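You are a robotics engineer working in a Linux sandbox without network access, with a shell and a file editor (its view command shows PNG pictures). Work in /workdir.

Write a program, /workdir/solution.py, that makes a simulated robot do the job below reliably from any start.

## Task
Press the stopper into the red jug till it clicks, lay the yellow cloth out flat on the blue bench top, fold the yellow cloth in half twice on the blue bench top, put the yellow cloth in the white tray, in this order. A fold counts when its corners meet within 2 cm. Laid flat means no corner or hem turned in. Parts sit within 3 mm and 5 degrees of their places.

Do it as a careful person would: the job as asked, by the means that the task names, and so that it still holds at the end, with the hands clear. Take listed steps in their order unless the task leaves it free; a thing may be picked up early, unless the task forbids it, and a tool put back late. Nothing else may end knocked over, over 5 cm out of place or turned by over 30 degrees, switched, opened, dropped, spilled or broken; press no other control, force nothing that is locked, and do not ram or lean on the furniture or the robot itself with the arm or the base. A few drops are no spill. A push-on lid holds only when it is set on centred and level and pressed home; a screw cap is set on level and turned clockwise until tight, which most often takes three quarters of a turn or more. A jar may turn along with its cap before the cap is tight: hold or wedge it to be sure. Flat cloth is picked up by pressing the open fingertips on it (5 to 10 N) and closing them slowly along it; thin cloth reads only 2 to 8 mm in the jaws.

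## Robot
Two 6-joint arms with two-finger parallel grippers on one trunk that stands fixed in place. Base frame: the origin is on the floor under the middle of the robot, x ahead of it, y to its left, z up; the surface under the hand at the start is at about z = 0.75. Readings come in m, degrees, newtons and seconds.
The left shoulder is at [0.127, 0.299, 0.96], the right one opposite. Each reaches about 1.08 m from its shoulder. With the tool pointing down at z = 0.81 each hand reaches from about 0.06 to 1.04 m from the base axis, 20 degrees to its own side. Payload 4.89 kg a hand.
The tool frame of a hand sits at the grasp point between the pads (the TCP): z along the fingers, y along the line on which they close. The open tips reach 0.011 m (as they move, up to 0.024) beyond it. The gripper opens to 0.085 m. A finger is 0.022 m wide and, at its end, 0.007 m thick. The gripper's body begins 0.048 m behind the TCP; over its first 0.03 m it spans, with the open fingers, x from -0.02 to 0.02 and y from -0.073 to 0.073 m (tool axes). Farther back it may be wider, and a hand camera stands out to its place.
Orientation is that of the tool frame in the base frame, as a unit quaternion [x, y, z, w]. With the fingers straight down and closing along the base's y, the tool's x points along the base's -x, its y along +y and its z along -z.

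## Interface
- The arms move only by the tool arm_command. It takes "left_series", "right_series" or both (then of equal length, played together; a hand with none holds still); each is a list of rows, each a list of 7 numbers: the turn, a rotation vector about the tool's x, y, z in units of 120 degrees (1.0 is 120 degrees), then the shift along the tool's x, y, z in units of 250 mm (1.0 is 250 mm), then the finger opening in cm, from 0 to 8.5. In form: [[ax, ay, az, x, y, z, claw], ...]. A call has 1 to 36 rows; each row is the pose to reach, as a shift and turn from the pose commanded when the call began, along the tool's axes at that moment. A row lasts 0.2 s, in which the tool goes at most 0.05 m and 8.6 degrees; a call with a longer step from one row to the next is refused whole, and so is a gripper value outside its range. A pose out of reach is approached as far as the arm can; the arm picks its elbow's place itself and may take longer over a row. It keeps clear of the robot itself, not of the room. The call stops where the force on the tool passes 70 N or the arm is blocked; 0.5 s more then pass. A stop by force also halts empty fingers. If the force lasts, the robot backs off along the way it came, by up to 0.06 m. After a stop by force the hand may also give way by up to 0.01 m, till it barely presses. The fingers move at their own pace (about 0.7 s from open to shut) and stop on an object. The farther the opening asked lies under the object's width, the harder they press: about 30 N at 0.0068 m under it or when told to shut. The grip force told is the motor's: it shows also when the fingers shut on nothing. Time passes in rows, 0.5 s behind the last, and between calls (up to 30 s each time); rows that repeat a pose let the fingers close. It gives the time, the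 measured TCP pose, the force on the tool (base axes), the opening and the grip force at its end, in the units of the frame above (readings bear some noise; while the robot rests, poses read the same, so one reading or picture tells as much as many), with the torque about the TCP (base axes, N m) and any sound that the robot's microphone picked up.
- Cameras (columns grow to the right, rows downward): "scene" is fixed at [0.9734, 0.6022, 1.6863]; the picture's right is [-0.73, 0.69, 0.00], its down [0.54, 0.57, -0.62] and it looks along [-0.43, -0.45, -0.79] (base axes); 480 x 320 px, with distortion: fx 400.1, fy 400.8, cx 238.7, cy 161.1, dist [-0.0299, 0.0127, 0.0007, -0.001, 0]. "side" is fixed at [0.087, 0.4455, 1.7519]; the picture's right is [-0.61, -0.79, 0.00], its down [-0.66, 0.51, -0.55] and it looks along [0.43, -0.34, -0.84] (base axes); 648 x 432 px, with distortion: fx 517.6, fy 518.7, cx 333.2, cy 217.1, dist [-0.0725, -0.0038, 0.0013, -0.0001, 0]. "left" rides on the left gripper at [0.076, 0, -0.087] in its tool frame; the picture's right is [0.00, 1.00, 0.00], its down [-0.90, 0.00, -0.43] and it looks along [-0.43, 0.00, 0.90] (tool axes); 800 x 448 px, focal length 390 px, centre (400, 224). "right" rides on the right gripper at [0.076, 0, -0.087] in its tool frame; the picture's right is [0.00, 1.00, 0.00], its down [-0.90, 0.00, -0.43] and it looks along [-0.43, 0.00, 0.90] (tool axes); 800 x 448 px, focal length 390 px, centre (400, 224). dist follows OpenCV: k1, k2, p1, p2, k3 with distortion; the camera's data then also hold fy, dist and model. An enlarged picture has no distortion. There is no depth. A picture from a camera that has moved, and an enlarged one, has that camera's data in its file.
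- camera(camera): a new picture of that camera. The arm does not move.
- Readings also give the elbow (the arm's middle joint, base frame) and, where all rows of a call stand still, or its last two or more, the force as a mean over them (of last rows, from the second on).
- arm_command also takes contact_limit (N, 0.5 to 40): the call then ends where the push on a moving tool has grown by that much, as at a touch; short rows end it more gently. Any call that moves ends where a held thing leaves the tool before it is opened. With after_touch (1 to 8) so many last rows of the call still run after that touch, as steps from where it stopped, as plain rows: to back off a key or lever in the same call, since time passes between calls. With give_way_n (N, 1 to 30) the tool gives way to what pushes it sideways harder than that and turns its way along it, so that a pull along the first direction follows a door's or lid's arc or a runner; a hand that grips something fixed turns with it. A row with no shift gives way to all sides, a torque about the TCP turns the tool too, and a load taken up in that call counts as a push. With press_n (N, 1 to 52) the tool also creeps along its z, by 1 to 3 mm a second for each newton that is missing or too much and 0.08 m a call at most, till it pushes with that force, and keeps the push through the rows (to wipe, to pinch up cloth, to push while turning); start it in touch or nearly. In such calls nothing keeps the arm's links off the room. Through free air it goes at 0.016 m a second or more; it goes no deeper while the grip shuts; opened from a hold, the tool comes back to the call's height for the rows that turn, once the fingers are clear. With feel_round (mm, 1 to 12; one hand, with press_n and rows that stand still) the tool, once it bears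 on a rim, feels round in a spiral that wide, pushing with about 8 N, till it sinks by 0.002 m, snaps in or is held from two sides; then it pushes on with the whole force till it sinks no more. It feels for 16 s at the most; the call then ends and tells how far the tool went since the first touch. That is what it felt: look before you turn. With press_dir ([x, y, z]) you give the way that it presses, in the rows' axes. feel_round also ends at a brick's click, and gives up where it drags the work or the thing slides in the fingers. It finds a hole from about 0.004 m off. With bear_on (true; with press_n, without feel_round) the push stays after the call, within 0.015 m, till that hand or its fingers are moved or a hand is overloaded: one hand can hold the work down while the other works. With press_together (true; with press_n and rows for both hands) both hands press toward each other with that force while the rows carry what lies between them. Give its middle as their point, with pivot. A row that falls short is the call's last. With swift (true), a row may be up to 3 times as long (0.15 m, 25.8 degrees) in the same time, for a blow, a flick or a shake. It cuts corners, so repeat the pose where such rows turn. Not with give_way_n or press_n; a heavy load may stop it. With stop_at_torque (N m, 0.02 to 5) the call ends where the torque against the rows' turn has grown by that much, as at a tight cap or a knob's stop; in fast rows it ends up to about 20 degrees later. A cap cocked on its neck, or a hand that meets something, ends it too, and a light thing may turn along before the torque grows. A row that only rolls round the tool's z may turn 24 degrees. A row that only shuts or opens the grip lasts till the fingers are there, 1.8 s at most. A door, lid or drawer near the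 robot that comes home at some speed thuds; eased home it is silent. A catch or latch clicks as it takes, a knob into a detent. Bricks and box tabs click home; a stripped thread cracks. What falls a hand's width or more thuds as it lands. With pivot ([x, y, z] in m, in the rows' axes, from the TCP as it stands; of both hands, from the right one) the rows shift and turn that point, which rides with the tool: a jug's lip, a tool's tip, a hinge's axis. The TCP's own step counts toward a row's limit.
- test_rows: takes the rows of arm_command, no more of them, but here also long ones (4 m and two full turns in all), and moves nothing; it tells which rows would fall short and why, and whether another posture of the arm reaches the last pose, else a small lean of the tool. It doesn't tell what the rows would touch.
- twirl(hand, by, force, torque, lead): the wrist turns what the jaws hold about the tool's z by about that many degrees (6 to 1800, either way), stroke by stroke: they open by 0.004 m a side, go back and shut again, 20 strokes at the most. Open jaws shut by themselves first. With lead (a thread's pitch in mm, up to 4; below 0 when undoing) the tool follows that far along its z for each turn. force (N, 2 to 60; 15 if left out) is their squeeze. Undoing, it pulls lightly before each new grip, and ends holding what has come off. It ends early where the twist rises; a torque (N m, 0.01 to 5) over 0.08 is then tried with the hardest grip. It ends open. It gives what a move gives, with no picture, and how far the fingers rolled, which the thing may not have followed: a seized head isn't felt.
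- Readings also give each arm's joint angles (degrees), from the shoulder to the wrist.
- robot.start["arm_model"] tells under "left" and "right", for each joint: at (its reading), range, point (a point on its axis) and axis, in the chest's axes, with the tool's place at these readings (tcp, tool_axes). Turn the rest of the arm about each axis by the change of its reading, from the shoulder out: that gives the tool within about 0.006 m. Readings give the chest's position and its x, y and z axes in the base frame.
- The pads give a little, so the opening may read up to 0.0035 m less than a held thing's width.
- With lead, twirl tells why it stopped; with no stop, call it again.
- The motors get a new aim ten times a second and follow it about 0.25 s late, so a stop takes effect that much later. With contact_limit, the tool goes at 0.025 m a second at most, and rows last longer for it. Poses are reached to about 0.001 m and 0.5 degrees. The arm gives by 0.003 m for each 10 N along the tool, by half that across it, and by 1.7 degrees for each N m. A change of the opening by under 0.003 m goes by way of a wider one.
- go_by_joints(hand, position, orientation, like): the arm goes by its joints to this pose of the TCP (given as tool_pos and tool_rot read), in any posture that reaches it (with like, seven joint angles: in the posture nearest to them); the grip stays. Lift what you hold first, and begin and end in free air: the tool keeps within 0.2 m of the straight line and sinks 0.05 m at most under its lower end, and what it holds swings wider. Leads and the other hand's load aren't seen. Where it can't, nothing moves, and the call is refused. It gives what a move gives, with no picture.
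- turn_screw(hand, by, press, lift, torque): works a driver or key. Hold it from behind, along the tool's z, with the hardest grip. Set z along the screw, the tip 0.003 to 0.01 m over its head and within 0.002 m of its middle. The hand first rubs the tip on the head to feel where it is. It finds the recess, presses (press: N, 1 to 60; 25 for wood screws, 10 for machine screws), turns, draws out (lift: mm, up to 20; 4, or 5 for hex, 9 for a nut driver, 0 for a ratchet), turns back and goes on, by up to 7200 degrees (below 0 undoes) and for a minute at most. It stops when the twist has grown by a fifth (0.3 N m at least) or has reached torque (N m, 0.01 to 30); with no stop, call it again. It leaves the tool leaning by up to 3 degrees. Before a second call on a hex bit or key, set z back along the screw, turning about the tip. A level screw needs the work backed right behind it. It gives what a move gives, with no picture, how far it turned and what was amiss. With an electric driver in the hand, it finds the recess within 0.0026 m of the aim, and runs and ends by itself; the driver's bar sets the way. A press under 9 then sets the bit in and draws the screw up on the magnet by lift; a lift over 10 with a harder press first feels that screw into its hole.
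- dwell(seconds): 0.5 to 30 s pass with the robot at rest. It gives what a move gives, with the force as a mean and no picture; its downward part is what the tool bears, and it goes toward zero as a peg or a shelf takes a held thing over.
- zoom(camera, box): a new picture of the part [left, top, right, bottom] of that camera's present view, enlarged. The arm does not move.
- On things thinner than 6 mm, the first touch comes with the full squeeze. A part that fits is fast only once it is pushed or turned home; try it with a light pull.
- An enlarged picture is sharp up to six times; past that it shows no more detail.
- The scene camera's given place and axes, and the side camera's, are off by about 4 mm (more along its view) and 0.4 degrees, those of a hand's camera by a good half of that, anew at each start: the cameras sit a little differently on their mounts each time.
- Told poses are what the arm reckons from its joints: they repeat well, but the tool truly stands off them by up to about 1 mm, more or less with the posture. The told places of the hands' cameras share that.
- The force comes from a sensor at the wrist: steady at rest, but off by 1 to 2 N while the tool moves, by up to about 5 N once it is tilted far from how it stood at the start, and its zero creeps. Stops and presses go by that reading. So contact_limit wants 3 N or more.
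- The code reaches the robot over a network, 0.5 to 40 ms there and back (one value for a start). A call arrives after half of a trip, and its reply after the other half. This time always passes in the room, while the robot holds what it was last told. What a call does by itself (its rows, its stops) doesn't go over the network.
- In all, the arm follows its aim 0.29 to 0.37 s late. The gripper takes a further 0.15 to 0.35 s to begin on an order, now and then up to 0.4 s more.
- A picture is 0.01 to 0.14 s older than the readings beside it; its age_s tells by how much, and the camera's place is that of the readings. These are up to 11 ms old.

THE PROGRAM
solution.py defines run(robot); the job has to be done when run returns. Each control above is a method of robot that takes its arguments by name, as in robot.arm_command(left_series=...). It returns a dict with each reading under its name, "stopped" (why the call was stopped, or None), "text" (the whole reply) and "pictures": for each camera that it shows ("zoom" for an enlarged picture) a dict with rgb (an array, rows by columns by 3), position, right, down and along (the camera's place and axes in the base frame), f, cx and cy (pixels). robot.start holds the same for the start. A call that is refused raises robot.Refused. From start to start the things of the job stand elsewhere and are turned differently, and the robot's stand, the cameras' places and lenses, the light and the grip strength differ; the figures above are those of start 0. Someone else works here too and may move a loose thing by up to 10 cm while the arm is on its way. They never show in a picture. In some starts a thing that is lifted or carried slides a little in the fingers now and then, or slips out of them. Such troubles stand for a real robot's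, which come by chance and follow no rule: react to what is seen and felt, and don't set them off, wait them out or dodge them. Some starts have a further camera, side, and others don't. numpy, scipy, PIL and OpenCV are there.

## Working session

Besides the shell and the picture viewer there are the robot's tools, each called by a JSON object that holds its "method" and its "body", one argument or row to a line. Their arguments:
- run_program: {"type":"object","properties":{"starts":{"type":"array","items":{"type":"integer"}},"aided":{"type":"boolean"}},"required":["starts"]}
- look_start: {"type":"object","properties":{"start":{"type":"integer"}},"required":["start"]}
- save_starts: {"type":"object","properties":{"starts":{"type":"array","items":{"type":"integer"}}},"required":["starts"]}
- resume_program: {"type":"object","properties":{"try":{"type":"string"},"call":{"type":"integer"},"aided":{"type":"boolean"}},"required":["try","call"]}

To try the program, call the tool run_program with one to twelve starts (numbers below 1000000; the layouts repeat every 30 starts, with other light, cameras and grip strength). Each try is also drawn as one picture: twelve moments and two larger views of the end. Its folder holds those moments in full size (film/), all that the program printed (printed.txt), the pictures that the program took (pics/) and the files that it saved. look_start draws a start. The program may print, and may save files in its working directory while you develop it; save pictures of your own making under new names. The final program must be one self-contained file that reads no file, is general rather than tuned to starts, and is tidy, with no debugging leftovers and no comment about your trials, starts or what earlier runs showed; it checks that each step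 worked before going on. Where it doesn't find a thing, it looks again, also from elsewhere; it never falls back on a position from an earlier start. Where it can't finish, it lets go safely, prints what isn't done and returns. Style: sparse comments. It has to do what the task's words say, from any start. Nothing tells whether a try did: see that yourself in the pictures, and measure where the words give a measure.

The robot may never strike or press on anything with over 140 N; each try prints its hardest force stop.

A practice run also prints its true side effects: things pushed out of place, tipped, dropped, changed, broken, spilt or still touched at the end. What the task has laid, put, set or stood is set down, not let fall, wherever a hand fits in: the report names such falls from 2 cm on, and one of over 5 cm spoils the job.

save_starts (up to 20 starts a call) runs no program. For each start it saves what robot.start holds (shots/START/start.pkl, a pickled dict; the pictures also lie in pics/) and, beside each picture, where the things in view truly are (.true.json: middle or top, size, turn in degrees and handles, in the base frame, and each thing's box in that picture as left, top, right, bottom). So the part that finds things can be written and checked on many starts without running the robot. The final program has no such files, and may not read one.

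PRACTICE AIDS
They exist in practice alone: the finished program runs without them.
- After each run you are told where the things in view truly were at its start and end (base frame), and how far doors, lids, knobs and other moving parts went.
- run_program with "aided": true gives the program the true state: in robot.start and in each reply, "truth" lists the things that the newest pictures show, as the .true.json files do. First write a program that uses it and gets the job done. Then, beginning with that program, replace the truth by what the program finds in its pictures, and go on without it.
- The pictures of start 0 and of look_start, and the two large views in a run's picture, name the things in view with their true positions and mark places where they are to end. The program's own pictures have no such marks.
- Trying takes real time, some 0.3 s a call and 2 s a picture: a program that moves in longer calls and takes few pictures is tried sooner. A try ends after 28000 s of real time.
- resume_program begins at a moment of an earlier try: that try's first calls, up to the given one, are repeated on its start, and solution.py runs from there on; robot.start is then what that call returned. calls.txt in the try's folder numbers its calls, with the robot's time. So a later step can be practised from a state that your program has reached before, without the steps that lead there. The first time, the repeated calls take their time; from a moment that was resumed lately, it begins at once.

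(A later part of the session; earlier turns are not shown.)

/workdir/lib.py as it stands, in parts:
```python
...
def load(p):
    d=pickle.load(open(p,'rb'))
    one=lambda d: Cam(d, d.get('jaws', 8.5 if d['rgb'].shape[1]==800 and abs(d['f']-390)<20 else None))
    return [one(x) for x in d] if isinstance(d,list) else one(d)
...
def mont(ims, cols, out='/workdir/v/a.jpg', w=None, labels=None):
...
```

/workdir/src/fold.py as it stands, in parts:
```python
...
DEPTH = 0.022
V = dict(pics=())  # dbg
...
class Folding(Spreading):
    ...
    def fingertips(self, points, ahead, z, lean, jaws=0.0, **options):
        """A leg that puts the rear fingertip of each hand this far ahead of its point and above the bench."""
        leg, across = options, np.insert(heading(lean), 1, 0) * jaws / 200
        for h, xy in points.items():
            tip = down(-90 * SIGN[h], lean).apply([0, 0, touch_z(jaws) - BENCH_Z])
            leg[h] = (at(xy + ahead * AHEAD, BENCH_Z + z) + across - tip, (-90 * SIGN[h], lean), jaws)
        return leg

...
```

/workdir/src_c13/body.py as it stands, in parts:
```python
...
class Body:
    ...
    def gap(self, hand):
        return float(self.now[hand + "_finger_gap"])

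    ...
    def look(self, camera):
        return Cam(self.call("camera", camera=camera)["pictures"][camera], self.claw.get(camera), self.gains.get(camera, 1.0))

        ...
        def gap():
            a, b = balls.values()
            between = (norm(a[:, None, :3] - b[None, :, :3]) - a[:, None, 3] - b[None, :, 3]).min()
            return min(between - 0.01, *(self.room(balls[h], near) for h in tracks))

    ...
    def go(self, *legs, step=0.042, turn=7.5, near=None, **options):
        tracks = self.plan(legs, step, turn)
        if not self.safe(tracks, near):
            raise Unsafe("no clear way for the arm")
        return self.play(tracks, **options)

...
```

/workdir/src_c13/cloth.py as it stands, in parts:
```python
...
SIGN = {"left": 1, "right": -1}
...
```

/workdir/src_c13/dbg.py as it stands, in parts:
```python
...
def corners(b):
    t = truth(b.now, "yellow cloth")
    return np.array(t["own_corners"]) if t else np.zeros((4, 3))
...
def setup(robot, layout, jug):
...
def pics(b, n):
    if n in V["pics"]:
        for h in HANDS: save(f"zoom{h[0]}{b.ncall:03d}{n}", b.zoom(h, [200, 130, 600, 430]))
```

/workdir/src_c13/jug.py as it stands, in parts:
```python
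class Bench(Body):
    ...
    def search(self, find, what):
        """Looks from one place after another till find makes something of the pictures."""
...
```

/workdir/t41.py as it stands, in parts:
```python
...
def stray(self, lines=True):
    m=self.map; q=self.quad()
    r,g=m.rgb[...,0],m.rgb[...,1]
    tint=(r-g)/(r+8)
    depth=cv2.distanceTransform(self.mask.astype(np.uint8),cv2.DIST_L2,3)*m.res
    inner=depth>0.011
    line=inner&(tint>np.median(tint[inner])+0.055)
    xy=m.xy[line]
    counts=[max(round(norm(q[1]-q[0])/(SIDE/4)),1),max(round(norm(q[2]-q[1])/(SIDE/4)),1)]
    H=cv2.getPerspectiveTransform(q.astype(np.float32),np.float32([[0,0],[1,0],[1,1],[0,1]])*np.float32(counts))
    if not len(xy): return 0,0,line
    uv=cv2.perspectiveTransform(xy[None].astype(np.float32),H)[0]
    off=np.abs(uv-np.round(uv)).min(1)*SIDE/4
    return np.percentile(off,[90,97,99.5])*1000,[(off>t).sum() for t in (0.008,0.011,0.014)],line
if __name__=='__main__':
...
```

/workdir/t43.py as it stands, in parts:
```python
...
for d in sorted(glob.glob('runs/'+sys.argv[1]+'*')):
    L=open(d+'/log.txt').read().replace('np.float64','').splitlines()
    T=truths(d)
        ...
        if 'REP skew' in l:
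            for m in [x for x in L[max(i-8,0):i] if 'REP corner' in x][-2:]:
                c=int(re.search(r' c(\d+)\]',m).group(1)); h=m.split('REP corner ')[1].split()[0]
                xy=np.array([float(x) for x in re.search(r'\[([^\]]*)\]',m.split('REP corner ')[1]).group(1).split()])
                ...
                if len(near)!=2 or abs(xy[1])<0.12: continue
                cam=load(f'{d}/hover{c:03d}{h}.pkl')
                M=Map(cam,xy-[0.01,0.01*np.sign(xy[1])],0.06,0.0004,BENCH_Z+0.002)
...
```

```bash
cd /workdir && cat > t44.py <<'E'
from lib import *
import re
ims=[];lab=[]
for d in sorted(glob.glob('runs/09[56]*')):
    L=open(d+'/log.txt').read().replace('np.float64','').splitlines()
    for i,l in enumerate(L):
        if 'REP top' in l:
            gaps=[float(x) for x in re.search(r'top \[([^\]]*)\]',l).group(1).split(',')]
            for m in [x for x in L[i:i+8] if 'REP corner' in x][:2]:
                c=int(re.search(r' c(\d+)\]',m).group(1)); h=m.split('REP corner ')[1].split()[0]
                g=gaps[h=='right']; o=gaps[h=='left']
                if abs(g-o)<0.00025 and not (d[14:] in ('79','97')): continue
                cam=load(f'{d}/hover{c:03d}{h}.pkl')
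                ims.append(cam.rgb[150:448,250:550]);lab.append(f'{d[14:]} {c}{h[0]} {g*1000:.1f}')
mont(ims,7,labels=lab,w=260)
E
python3 t44.py; cat src/e17.py; cat exp.py; sed -n 1,200p src/dbg.py
```

```text
import glob as _glob
exec(open("/workdir/exp.py").read())
@guarded
def run(robot):
    b = setup(robot, LAYOUT, JUG)
    b.gains = {h: white_balance(dict(rgb=cv2.imread(os.path.dirname(VIEW) + f"/pics/000_{h}.png")[:, :, ::-1])) for h in HANDS}
    try:
        V.update(OVER)
        b.claw = dict(left=8.5, right=8.5)
        shape = Outline([Cam(p, 8.5) for p in _pickle.load(open(VIEW, "rb"))], np.array(AT), 0.32, b.bench)
        b.look("scene"); b.log("REP start", corners(b).ravel())
        shape = b.fold_twice(shape, 0)
        if shape and STOW:
            b.log("REP stowed", b.stow(shape, 0)); closeups(b, b.see_cloth(), "tray", "right")
    except Unsafe:
        b.log("REP unsafe", b.why); raise
    finally:
        b.log("ENDED")
import os
LAYOUT, JUG, VIEW, AT = 21, (0.49, 0.517), "/workdir/runs/072_start51/view107.pkl", (0.64, 0.038)
OVER = dict(pics=("laid", "open", "hang", "in")); STOW = True

import time as _time, pickle as _pickle, json as _json
_T0 = _time.time()
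def truth(reply, name):
    for x in reply.get("truth") or []:
        if x["name"] == name: return x
def save(name, cams):
    one = lambda cam: dict(rgb=cam.rgb, position=cam.pos, right=cam.R[0], down=cam.R[1], along=cam.R[2], f=cam.K[0,0], fy=cam.K[1,1], cx=cam.K[0,2], cy=cam.K[1,2], dist=cam.dist, jaws=cam.jaws)
    _pickle.dump([one(c) for c in cams] if isinstance(cams, list) else one(cams), open(name + ".pkl", "wb"))
np.set_printoptions(precision=4, suppress=True, linewidth=200)
def _log(self, *a):
    with open("log.txt", "a") as f:
        print(f"[{self.now['time']:.1f} {_time.time()-_T0:.0f}s c{self.ncall}]", *a, file=f)
Body.log = _log
Body.ncall = 0
_call = Body.call
def _call2(self, name, **args):
    r = _call(self, name, **args)
    self.ncall += 1
    extra = [l for l in r["text"].split("\n") if not l.startswith(("left_", "right_", "chest", "time", "left joints", "right joints"))]
    with open("log.txt", "a") as f:
        if name == "test_rows": pass
        elif name in ("camera", "zoom"):
            print(f"      c{self.ncall} {name} {args}", file=f)
        else:
            hs = [h for h in HANDS if h + "_series" in args]
            print(f"      c{self.ncall} t{r['time']:.1f}", {k: v for k, v in args.items() if "series" not in k}, *[f"{h[0]}:{len(args[h+'_series'])} p{self.pos(h)} a{angles(self.rot(h)).round(0)} f{self.force(h)} g{self.gap(h)} {r[h+'_gripper_force']}" for h in hs], [e[:170] for e in extra] or "", file=f)
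    if r.get("truth"):
        with open("truth.jsonl", "a") as f: print(_json.dumps(dict(call=self.ncall, name=name, truth=r["truth"])), file=f)
    return r
Body.call = _call2
def guarded(f):
    def run(robot):
        import traceback
        try: f(robot)
        except Exception:
            open("log.txt", "a").write(traceback.format_exc()); print("EXC")
    return run
def resumed(robot, layout):
    st = _pickle.load(open(f"/workdir/shots/{layout}/start.pkl", "rb"))
    class R:
        start = st
        Refused = robot.Refused
        def __getattr__(self, k): return getattr(robot, k)
    b = Job(R())
    b.now = robot.start
    b.claw = {h: min(round(b.gap(h) * 100, 1), 8.5) if b.gap(h) > 0.01 else 0.0 for h in HANDS}
    return b

def corners(b):
    t = truth(b.now, "yellow cloth")
    return np.array(t["own_corners"]) if t else np.zeros((4, 3))
def _snap(b, name, half=0.2):
    p = (b.pos("left") + b.pos("right")) / 2 - 0.07 * UP if norm(b.pos("left") - b.pos("right")) < 0.4 else min((b.pos(h) for h in HANDS), key=lambda p: p[2]) - 0.05 * UP
    cam = Cam(b.robot.start["pictures"]["scene"]); u, v = cam.project(p); r = cam.K[0, 0] * half / norm(p - cam.pos)
    box = [max(u - r, 0), max(v - r * .8, 0), min(u + r, cam.w), min(v + r * .8, cam.h)]
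    if box[2] - box[0] > 20 and box[3] - box[1] > 20: save(f"zoom{b.ncall:03d}{name}", b.zoom("scene", box))
    b.log(name, "spread", spread_mm(b), corners(b).ravel(), [b.pos(h) for h in HANDS], [b.gap(h) for h in HANDS])
Body.snap = _snap
def setup(robot, layout, jug):
    b = resumed(robot, layout)
    T = {}
    import glob
    for f in glob.glob(f'/workdir/shots/{layout}/pics/*.true.json'):
        for t in _json.load(open(f))['things']: T[t['name']] = t
    c = np.array(T['blue bench top']['top'][:2]); b.bench = np.array([c - [.345, .605], c + [.345, .605]])
    b.tray = (c + [-.13, -.32], np.array([.115, .115]), 0.0, True); b.jug = np.array(jug); b.stoppered = True
    b.choose_site(); b.cloth = b.site
    return b

def spread_mm(b):
    C = corners(b); return round(1000 * norm(C[:, None] - C[None]).max())

def report(b, name, way=None):
    C = corners(b); way = -AHEAD if way is None else way
    D = C[:, :2] - C[:, :2].mean(0)
    b.log("REP", name, "spread", spread_mm(b), " ".join(f"({-d @ way * 1000:+.0f},{d @ turned(way, 90) * 1000:+.0f},z{(c[2] - .75) * 1000:.0f})" for d, c in zip(D, C)))

def hung(b, name):
    if not b.now.get("truth"): return b.log("REP", name)
    b.look("scene"); C = corners(b); L, R = b.pos("left"), b.pos("right"); u = unit((L - R)[:2]); m = (L + R) / 2
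    b.log("REP", name, " ".join(f"({(c - m)[:2] @ turned(u, -90) * 1000:+.0f},{(c - m)[:2] @ u * 1000:+.0f},z{(c[2] - m[2]) * 1000:.0f})" for c in C), f"w{norm(L - R) * 1000:.0f}", b.force("left").round(1))

def sides_true(b, name):
    if not truth(b.now, "yellow cloth"): return b.log("REP", name)
    C = corners(b); b.log("REP", name, (1000 * norm(C - np.roll(C, -1, 0))).round(), (1000 * C[:, 2] - 750).round(), truth(b.now, "yellow cloth")["lies_open"])

def corner_zooms(b, name, ks=range(4)):
    cam = b.look("left"); C = corners(b); sides_true(b, name)
    for k in ks:
        u, v = cam.project(C[k] + 0.02 * unit(C.mean(0) - C[k])); u, v = np.clip(u, 45, 755), np.clip(v, 36, 412)
        save(f"zoom{b.ncall:03d}{name}c{k}", b.zoom("left", [u - 45, v - 36, u + 45, v + 36]))

def closeups(b, shape, name, hand="left"):
    try:
        b.travel({hand: (at(shape.middle + [-0.02, 0], BENCH_Z + 0.2), 0, 8.5)})
        save(f"close{b.ncall + 1:03d}{name}", b.look(hand)); report(b, name)
    except Unsafe: pass

def _rays(self, px):
    px = np.asarray(px, float)
    n = cv2.undistortPoints(px.reshape(-1, 1, 2) + 0.5, self.K, self.dist).reshape(-1, 2)
    d = np.c_[n, np.ones(len(n))] @ self.R
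    return (d / np.linalg.norm(d, axis=1, keepdims=True)).reshape(px.shape[:-1] + (3,))
Cam.rays = _rays
def _on_plane(self, px, z):
    d = self.rays(px)
    return self.pos + d * ((z - self.pos[2]) / d[..., 2])[..., None]
Cam.on_plane = _on_plane

def pics(b, n):
    if n in V["pics"]:
        for h in HANDS: save(f"zoom{h[0]}{b.ncall:03d}{n}", b.zoom(h, [200, 130, 600, 430]))
```

View /workdir/v/a.jpg

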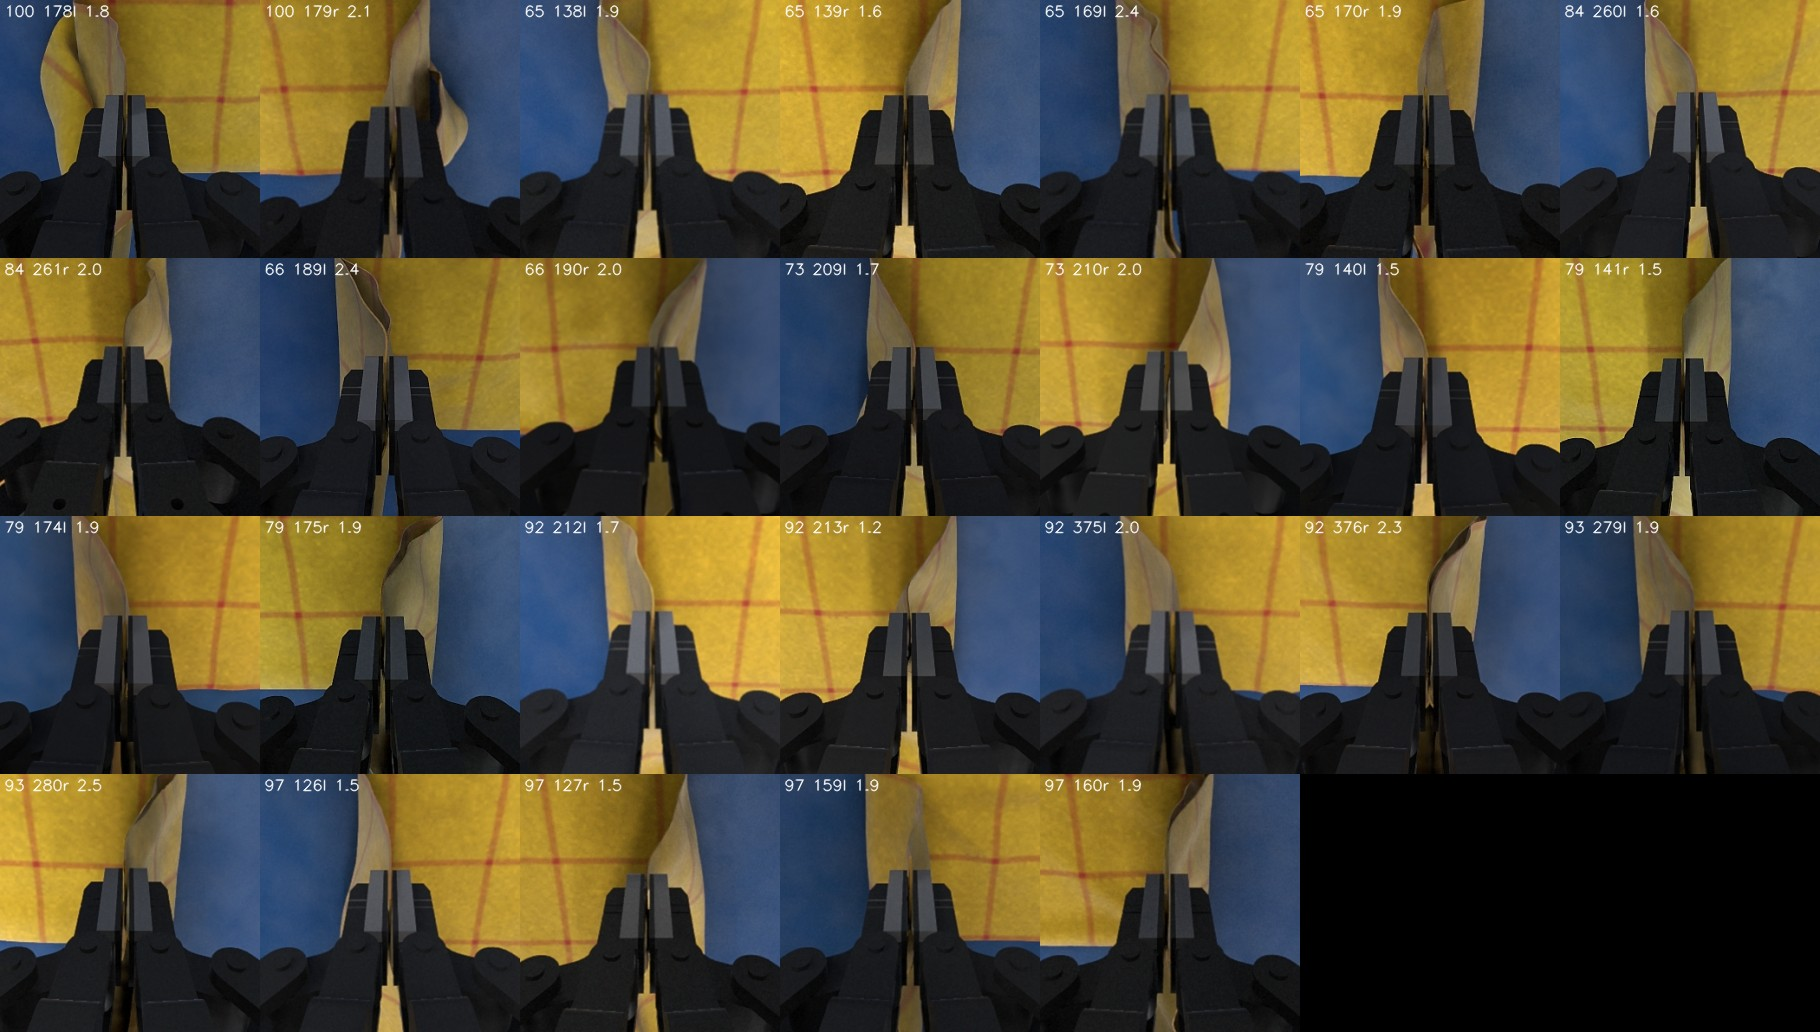

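```bash
cd /workdir && sed -n 183,187p runs/096_start66/calls.txt | cut -c1-150; grep -E 'c18[2-6] ' runs/096_start66/log.txt | cut -c1-260; cat > src/e18.py <<'E'

exec(open("/workdir/exp.py").read())
@guarded
def run(robot):
    b = setup(robot, LAYOUT, JUG)
    b.claw = dict(left=8.5, right=8.5); b.edge = EDGE
    b.look("scene"); b.log("REP start", corners(b).ravel())
    grips = {h: np.array([min(x + DEPTH, b.edge), y - INSET * SIGN[h]]) for h, (x, y) in NEAR.items()}
    tips = lambda *p, **o: b.fingertips(grips, *p, **o)
    b.go(tips(-0.03, 0.04, LEAN, 7.0), tips(-0.03, -0.032, LEAN, 7.0), tips(-0.005, -0.032, LEAN, 7.0, step=0.015))
    b.look("scene"); b.log("REP under", corners(b).ravel())
    for group in WAY:
        b.go(*(tips(a, z, LEAN, j, **o) for a, z, j, o in group))
        b.look("scene"); b.log("REP", group[-1][:3], [(b.gap(h), b.now[h + "_gripper_force"]) for h in grips], corners(b).ravel())
        if SHOW: V["pics"] = ("x",); pics(b, "x")
    b.log("ENDED", grips)
E
cat > exp.py <<'E'
import os
LAYOUT, JUG, EDGE = 6, (0.595, 0.465), 0.5267
NEAR = dict(left=(0.5051, 0.0796), right=(0.5026, -0.087))
INSET, LEAN, SHOW = 0.022, 45, False
S = dict(step=0.012); E = dict(ease=True)
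WAY = [[(-0.005, -0.012, 2.8, dict(E, rows=5))], [(-0.005, 0, 1.2, dict(E, rows=3))], [(-0.002, 0.008, 0, dict(E, rows=3, rest=2))]]
E
sh mk.sh src/dbg.py src/e18.py
```

```text
183 354.2 s camera
184 354.2 s camera
185 354.3 s test_rows
186 359.7 s arm_command
187 362.7 s arm_command
      c182 t354.1 {} l:5 p[0.512  0.061  0.8445] a[-90.   0.   0.] f[-0.7 -0.8  0.4] g0.0848 0.1 r:5 p[ 0.5118 -0.0604  0.8448] a[90. -0.  0.] f[-0.4 -0.2 -1. ] g0.0848 0.1 
      c183 camera {'camera': 'left'}
      c184 camera {'camera': 'right'}
      c186 t359.7 {} l:24 p[0.5091 0.0569 0.7843] a[-90.  45.   0.] f[ 0.6 -0.9  1.6] g0.0024 22.6 r:24 p[ 0.5071 -0.0654  0.7834] a[90. 45.  0.] f[-2.2  0.5 -2.4] g0.002 23.0 
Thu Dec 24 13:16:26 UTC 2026
```

{"method": "resume_program", "body": {
  "try": "096_start66",
  "call": 184,
  "aided": true
}}

```text
start 66: the program ran to its end; ended at 362 s after 9 calls; force stops 0; side effects: pc cloth is still touched; picture: runs/097_start66/film.png
truly, at the start (base frame, m): small red jug middle [0.669, 0.186, 0.842], turned -144.0 degrees; small black stopper middle [0.664, 0.318, 0.77], turned 68.0 degrees; yellow cloth middle [0.877, 0.183, 0.767], its own corners [[0.78, 0.223, 0.751], [0.859, 0.107, 0.751], [0.866, 0.068, 0.78], [0.949, 0.268, 0.751]], 33% lying open; blue bench top top [0.875, -0.07, 0.75], turned -90.0 degrees; tray top [0.745, -0.39, 0.754], turned -90.0 degrees
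truly, at the end (base frame, m): small red jug middle [0.601, 0.473, 0.842], turned -144.0 degrees; small black stopper middle [0.591, 0.466, 0.931], turned 70.0 degrees; yellow cloth middle [0.666, -0.004, 0.753], its own corners [[0.834, 0.073, 0.758], [0.511, 0.076, 0.771], [0.506, 0.08, 0.775], [0.831, 0.072, 0.751]], 50% lying open; blue bench top top [0.875, -0.07, 0.75], turned -90.0 degrees; tray top [0.745, -0.39, 0.754], turned -90.0 degrees; white tray middle [0.745, -0.39, 0.766], turned -90.0 degrees
```

```bash
cd /workdir; grep -E 'REP|ENDED' runs/097_start66/log.txt | sed 's/np.float64//g; s/array//g; s/  */ /g' | cut -c1-220; cat > exp.py <<'E'
import os
LAYOUT, JUG, EDGE = 6, (0.595, 0.465), 0.5267
NEAR = dict(left=(0.5051, 0.0796), right=(0.5026, -0.087))
INSET, LEAN, SHOW = 0.022, 45, False
S = dict(step=0.012); E = dict(ease=True)
WAY = [[(-0.005, 0, 7.0, S)], [(0, 0.016, 7.0, S)], [(0, 0.016, 0, dict(E, rows=6, rest=2))]]
E
```

```text
[354.2 552s c1] REP start [0.837 0.075 0.758 0.512 0.075 0.763 0.502 0.082 0.745 0.834 0.073 0.751]
[357.1 555s c3] REP under [0.837 0.075 0.758 0.512 0.075 0.763 0.502 0.082 0.745 0.834 0.073 0.751]
[358.7 559s c5] REP (-0.005, -0.012, 2.8) [(0.0281, 0.1), (0.0276, 0.1)] [0.837 0.075 0.758 0.516 0.073 0.77 0.503 0.082 0.753 0.834 0.073 0.751]
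[360.6 563s c7] REP (-0.005, 0, 1.2) [(0.0116, 0.1), (0.0036, 1.3)] [0.837 0.075 0.758 0.517 0.074 0.773 0.504 0.08 0.767 0.833 0.073 0.751]
[362.2 568s c9] REP (-0.002, 0.008, 0) [(0.002, 22.9), (0.0024, 3.5)] [0.834 0.073 0.758 0.511 0.076 0.771 0.506 0.08 0.775 0.831 0.072 0.751]
[362.2 568s c9] ENDED {'left': ([0.5267, 0.0576]), 'right': ([ 0.5246, -0.065 ])}
```

{"method": "resume_program", "body": {
  "try": "096_start66",
  "call": 184,
  "aided": true
}}

```text
start 66: the program ran to its end; ended at 362 s after 9 calls; force stops 0; side effects: pc cloth is still touched; picture: runs/098_start66/film.png
truly, at the start (base frame, m): small red jug middle [0.669, 0.186, 0.842], turned -144.0 degrees; small black stopper middle [0.664, 0.318, 0.77], turned 68.0 degrees; yellow cloth middle [0.877, 0.183, 0.767], its own corners [[0.78, 0.223, 0.751], [0.859, 0.107, 0.751], [0.866, 0.068, 0.78], [0.949, 0.268, 0.751]], 33% lying open; blue bench top top [0.875, -0.07, 0.75], turned -90.0 degrees; tray top [0.745, -0.39, 0.754], turned -90.0 degrees
truly, at the end (base frame, m): small red jug middle [0.601, 0.473, 0.842], turned -144.0 degrees; small black stopper middle [0.591, 0.466, 0.931], turned 70.0 degrees; yellow cloth middle [0.67, -0.003, 0.753], its own corners [[0.837, 0.075, 0.758], [0.524, 0.06, 0.77], [0.511, 0.077, 0.782], [0.834, 0.073, 0.751]], 49% lying open; blue bench top top [0.875, -0.07, 0.75], turned -90.0 degrees; tray top [0.745, -0.39, 0.754], turned -90.0 degrees; white tray middle [0.745, -0.39, 0.766], turned -90.0 degrees
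```

```bash
cd /workdir; grep -E 'REP|ENDED' runs/098_start66/log.txt | sed 's/np.float64//g; s/array//g; s/  */ /g' | cut -c1-220
```

```text
[354.2 1s c1] REP start [0.837 0.075 0.758 0.512 0.075 0.763 0.502 0.082 0.745 0.834 0.073 0.751]
[357.1 4s c3] REP under [0.837 0.075 0.758 0.512 0.075 0.763 0.502 0.082 0.745 0.834 0.073 0.751]
[358.3 6s c5] REP (-0.005, 0, 7.0) [(0.07, 0.0), (0.07, 0.1)] [0.837 0.075 0.758 0.519 0.073 0.773 0.504 0.08 0.766 0.834 0.073 0.751]
[359.3 9s c7] REP (0, 0.016, 7.0) [(0.07, 0.0), (0.07, 0.0)] [0.837 0.075 0.758 0.533 0.067 0.788 0.514 0.078 0.784 0.834 0.073 0.751]
[361.6 15s c9] REP (0, 0.016, 0) [(0.0024, 23.0), (0.002, 22.7)] [0.837 0.075 0.758 0.524 0.06 0.77 0.511 0.077 0.782 0.834 0.073 0.751]
[361.6 15s c9] ENDED {'left': ([0.5267, 0.0576]), 'right': ([ 0.5246, -0.065 ])}
```

```bash
cd /workdir && cat > exp.py <<'E'
import os
LAYOUT, JUG, EDGE = 6, (0.595, 0.465), 0.5267
NEAR = dict(left=(0.5051, 0.0796), right=(0.5026, -0.087))
INSET, LEAN, SHOW = 0.022, 45, False
S = dict(step=0.012); E = dict(ease=True)
WAY = [[(-0.005, -0.012, 2.8, dict(E, rows=5)), (-0.004, -0.002, 2.0, dict(E, rows=2)), (-0.002, 0.008, 0, dict(rows=3, rest=3))], [(-0.002, 0.008, 0.55, dict(rows=1)), (-0.002, 0.008, 0, dict(rows=2))]]
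E
```

```text
(no output)
```

{"method": "resume_program", "body": {
  "try": "096_start66",
  "call": 184,
  "aided": true
}}

```text
start 66: the program ran to its end; ended at 362 s after 7 calls; force stops 0; side effects: pc cloth is still touched; picture: runs/099_start66/film.png
truly, at the start (base frame, m): small red jug middle [0.669, 0.186, 0.842], turned -144.0 degrees; small black stopper middle [0.664, 0.318, 0.77], turned 68.0 degrees; yellow cloth middle [0.877, 0.183, 0.767], its own corners [[0.78, 0.223, 0.751], [0.859, 0.107, 0.751], [0.866, 0.068, 0.78], [0.949, 0.268, 0.751]], 33% lying open; blue bench top top [0.875, -0.07, 0.75], turned -90.0 degrees; tray top [0.745, -0.39, 0.754], turned -90.0 degrees
truly, at the end (base frame, m): small red jug middle [0.601, 0.473, 0.842], turned -144.0 degrees; small black stopper middle [0.591, 0.466, 0.931], turned 70.0 degrees; yellow cloth middle [0.663, -0.003, 0.753], its own corners [[0.83, 0.075, 0.758], [0.51, 0.076, 0.773], [0.505, 0.08, 0.778], [0.827, 0.074, 0.751]], 49% lying open; blue bench top top [0.875, -0.07, 0.75], turned -90.0 degrees; tray top [0.745, -0.39, 0.754], turned -90.0 degrees; white tray middle [0.745, -0.39, 0.766], turned -90.0 degrees
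```

```bash
cd /workdir && grep -E 'REP' runs/099_start66/log.txt | sed 's/np.float64//g; s/array//g; s/  */ /g' | cut -c1-220; cat > exp.py <<'E'
import os
LAYOUT, JUG, EDGE = 6, (0.595, 0.465), 0.5267
NEAR = dict(left=(0.5051, 0.0796), right=(0.5026, -0.087))
INSET, LEAN, SHOW = 0.016, 45, False
S = dict(step=0.012); E = dict(ease=True)
WAY = [[(-0.005, -0.012, 2.8, dict(E, rows=5)), (-0.005, 0, 1.2, dict(E, rows=3)), (-0.002, 0.008, 0, dict(E, rows=3, rest=2))], [(-0.002, 0.008, 0.55, dict(rows=1)), (-0.002, 0.008, 0, dict(rows=2))]]
E
```

```text
[354.2 1s c1] REP start [0.837 0.075 0.758 0.512 0.075 0.763 0.502 0.082 0.745 0.834 0.073 0.751]
[357.1 3s c3] REP under [0.837 0.075 0.758 0.512 0.075 0.763 0.502 0.082 0.745 0.834 0.073 0.751]
[360.3 11s c5] REP (-0.002, 0.008, 0) [(0.0024, 10.0), (0.0024, 7.7)] [0.83 0.075 0.758 0.511 0.076 0.773 0.505 0.081 0.777 0.827 0.073 0.751]
[361.6 14s c7] REP (-0.002, 0.008, 0) [(0.0024, 22.8), (0.002, 23.2)] [0.83 0.075 0.758 0.51 0.076 0.773 0.505 0.08 0.778 0.827 0.074 0.751]
```

{"method": "resume_program", "body": {
  "try": "096_start66",
  "call": 184,
  "aided": true
}}

```text
start 66: the program ran to its end; ended at 362 s after 7 calls; force stops 0; side effects: pc cloth is still touched; picture: runs/100_start66/film.png
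truly, at the start (base frame, m): small red jug middle [0.669, 0.186, 0.842], turned -144.0 degrees; small black stopper middle [0.664, 0.318, 0.77], turned 68.0 degrees; yellow cloth middle [0.877, 0.183, 0.767], its own corners [[0.78, 0.223, 0.751], [0.859, 0.107, 0.751], [0.866, 0.068, 0.78], [0.949, 0.268, 0.751]], 33% lying open; blue bench top top [0.875, -0.07, 0.75], turned -90.0 degrees; tray top [0.745, -0.39, 0.754], turned -90.0 degrees
truly, at the end (base frame, m): small red jug middle [0.601, 0.473, 0.842], turned -144.0 degrees; small black stopper middle [0.591, 0.466, 0.931], turned 70.0 degrees; yellow cloth middle [0.664, -0.003, 0.753], its own corners [[0.832, 0.074, 0.758], [0.512, 0.076, 0.772], [0.506, 0.08, 0.777], [0.829, 0.072, 0.751]], 49% lying open; blue bench top top [0.875, -0.07, 0.75], turned -90.0 degrees; tray top [0.745, -0.39, 0.754], turned -90.0 degrees; white tray middle [0.745, -0.39, 0.766], turned -90.0 degrees
```

```bash
cd /workdir; grep -E 'REP' runs/100_start66/log.txt | sed 's/np.float64//g; s/array//g; s/  */ /g' | cut -c1-220
```

```text
[354.2 1s c1] REP start [0.837 0.075 0.758 0.512 0.075 0.763 0.502 0.082 0.745 0.834 0.073 0.751]
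[357.1 5s c3] REP under [0.837 0.075 0.758 0.512 0.075 0.763 0.502 0.082 0.745 0.834 0.073 0.751]
[360.3 17s c5] REP (-0.002, 0.008, 0) [(0.002, 19.6), (0.002, 14.5)] [0.832 0.074 0.758 0.512 0.077 0.772 0.506 0.081 0.777 0.829 0.072 0.751]
[361.6 23s c7] REP (-0.002, 0.008, 0) [(0.002, 22.9), (0.002, 22.3)] [0.832 0.074 0.758 0.512 0.076 0.772 0.506 0.08 0.777 0.829 0.072 0.751]
```

```bash
cd /workdir && sed -i 's/for t in (0.008,0.011,0.014)\]/for t in (0.014,0.016,0.018,0.02)]/; s#sorted(glob.glob(.runs/09\*.))+sorted(glob.glob(.runs/08\[6-9\]\*.))#sorted(glob.glob("runs/096*"))+sorted(glob.glob("runs/09[23]*"))#' t41.py && python3 t41.py | awk '{ if ($0 !~ /\[0 0 0 0\]/) print }' | cut -c1-170; for d in runs/09[56]*; do awk '/REP taut/{l=$0} /REP laid/{if(l) print l; l=""}' $d/log.txt | sed 's/.*taut//' | tr '\n' ';'; done; echo
```

```text
096_start73 220 strip  33 [26. 29. 33.] [2743 2347 2023 1711]  -95:164/3/2 -5:340/1/4 86:176/5/11 177:338/2/2
096_start73 335 strip  21 [10. 12. 14.] [19  0  0  0]  -91:163/3/1 -1:336/3/0 87:168/2/0 -180:340/3/6
096_start82 132 strip  11 [13. 14. 15.] [142   0   0   0]  -180:338/2/2 -90:168/4/3 1:340/1/6 91:163/3/9
096_start97 139 strip   9 [ 8. 10. 13.] [1 0 0 0]  179:336/5/4 -88:169/1/8 -0:331/5/1 90:162/3/5
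096_start97 146 strip   9 [ 9. 10. 13.] [3 0 0 0]  -180:168/1/5 -90:336/3/3 -0:162/3/5 89:337/4/5
092_start51 26 strip  10 [14. 16. 18.] [576 188   6   0]  -177:342/1/5 -88:161/4/0 2:337/3/2 90:166/2/4
092_start51 33 strip  10 [13. 14. 15.] [110   0   0   0]  -179:166/2/7 -89:337/1/3 -0:166/6/1 91:340/1/4
092_start51 58 square  16 [17. 19. 20.] [623 368 154  32]  179:173/1/1 -88:166/2/5 -1:168/6/1 90:166/1/4
092_start51 67 square  16 [17. 19. 21.] [758 425 199  28]  -179:166/1/4 -90:173/1/2 2:165/1/6 90:171/2/5
092_start51 78 square  36 [28. 33. 36.] [1548 1382 1230 1064]  -174:188/2/6 -80:167/2/6 6:168/2/2 93:169/1/0
093_start51 24 strip  68 [16. 20. 28.] [1120  742  403  211]  -178:340/2/6 -89:163/4/1 1:333/3/2 88:167/3/4
093_start51 31 strip  69 [17. 21. 25.] [1210  856  506  254]  180:164/1/1 -88:342/1/4 3:166/9/8 92:334/1/4
 0.2971 0.3271 2.9; 0.3009 0.3324 -0.1; 0.2953 0.3273 0.91; 0.2989 0.3284 0.7; 0.2969 0.3274 0.45; 0.2956 0.3266 0.05; 0.296 0.3255 0.65; 0.2987 0.3302 0.15; 0.3012 0.3327 0.15; 0.302 0.3315 0.14; 0.2946 0.3261 0.15; 0.3024 0.3334 2.45; 0.3001 0.3306 0.75; 0.304 0.342 2.6; 0.3006 0.3316 -0.25; 0.3022 0.3322 -0.04; 0.3053 0.3358 0.15; 0.2922 0.3236 0.46; 0.2921 0.3216 0.8; 0.305 0.3355 0.75; 0.2982 0.3292 -0.1;
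```

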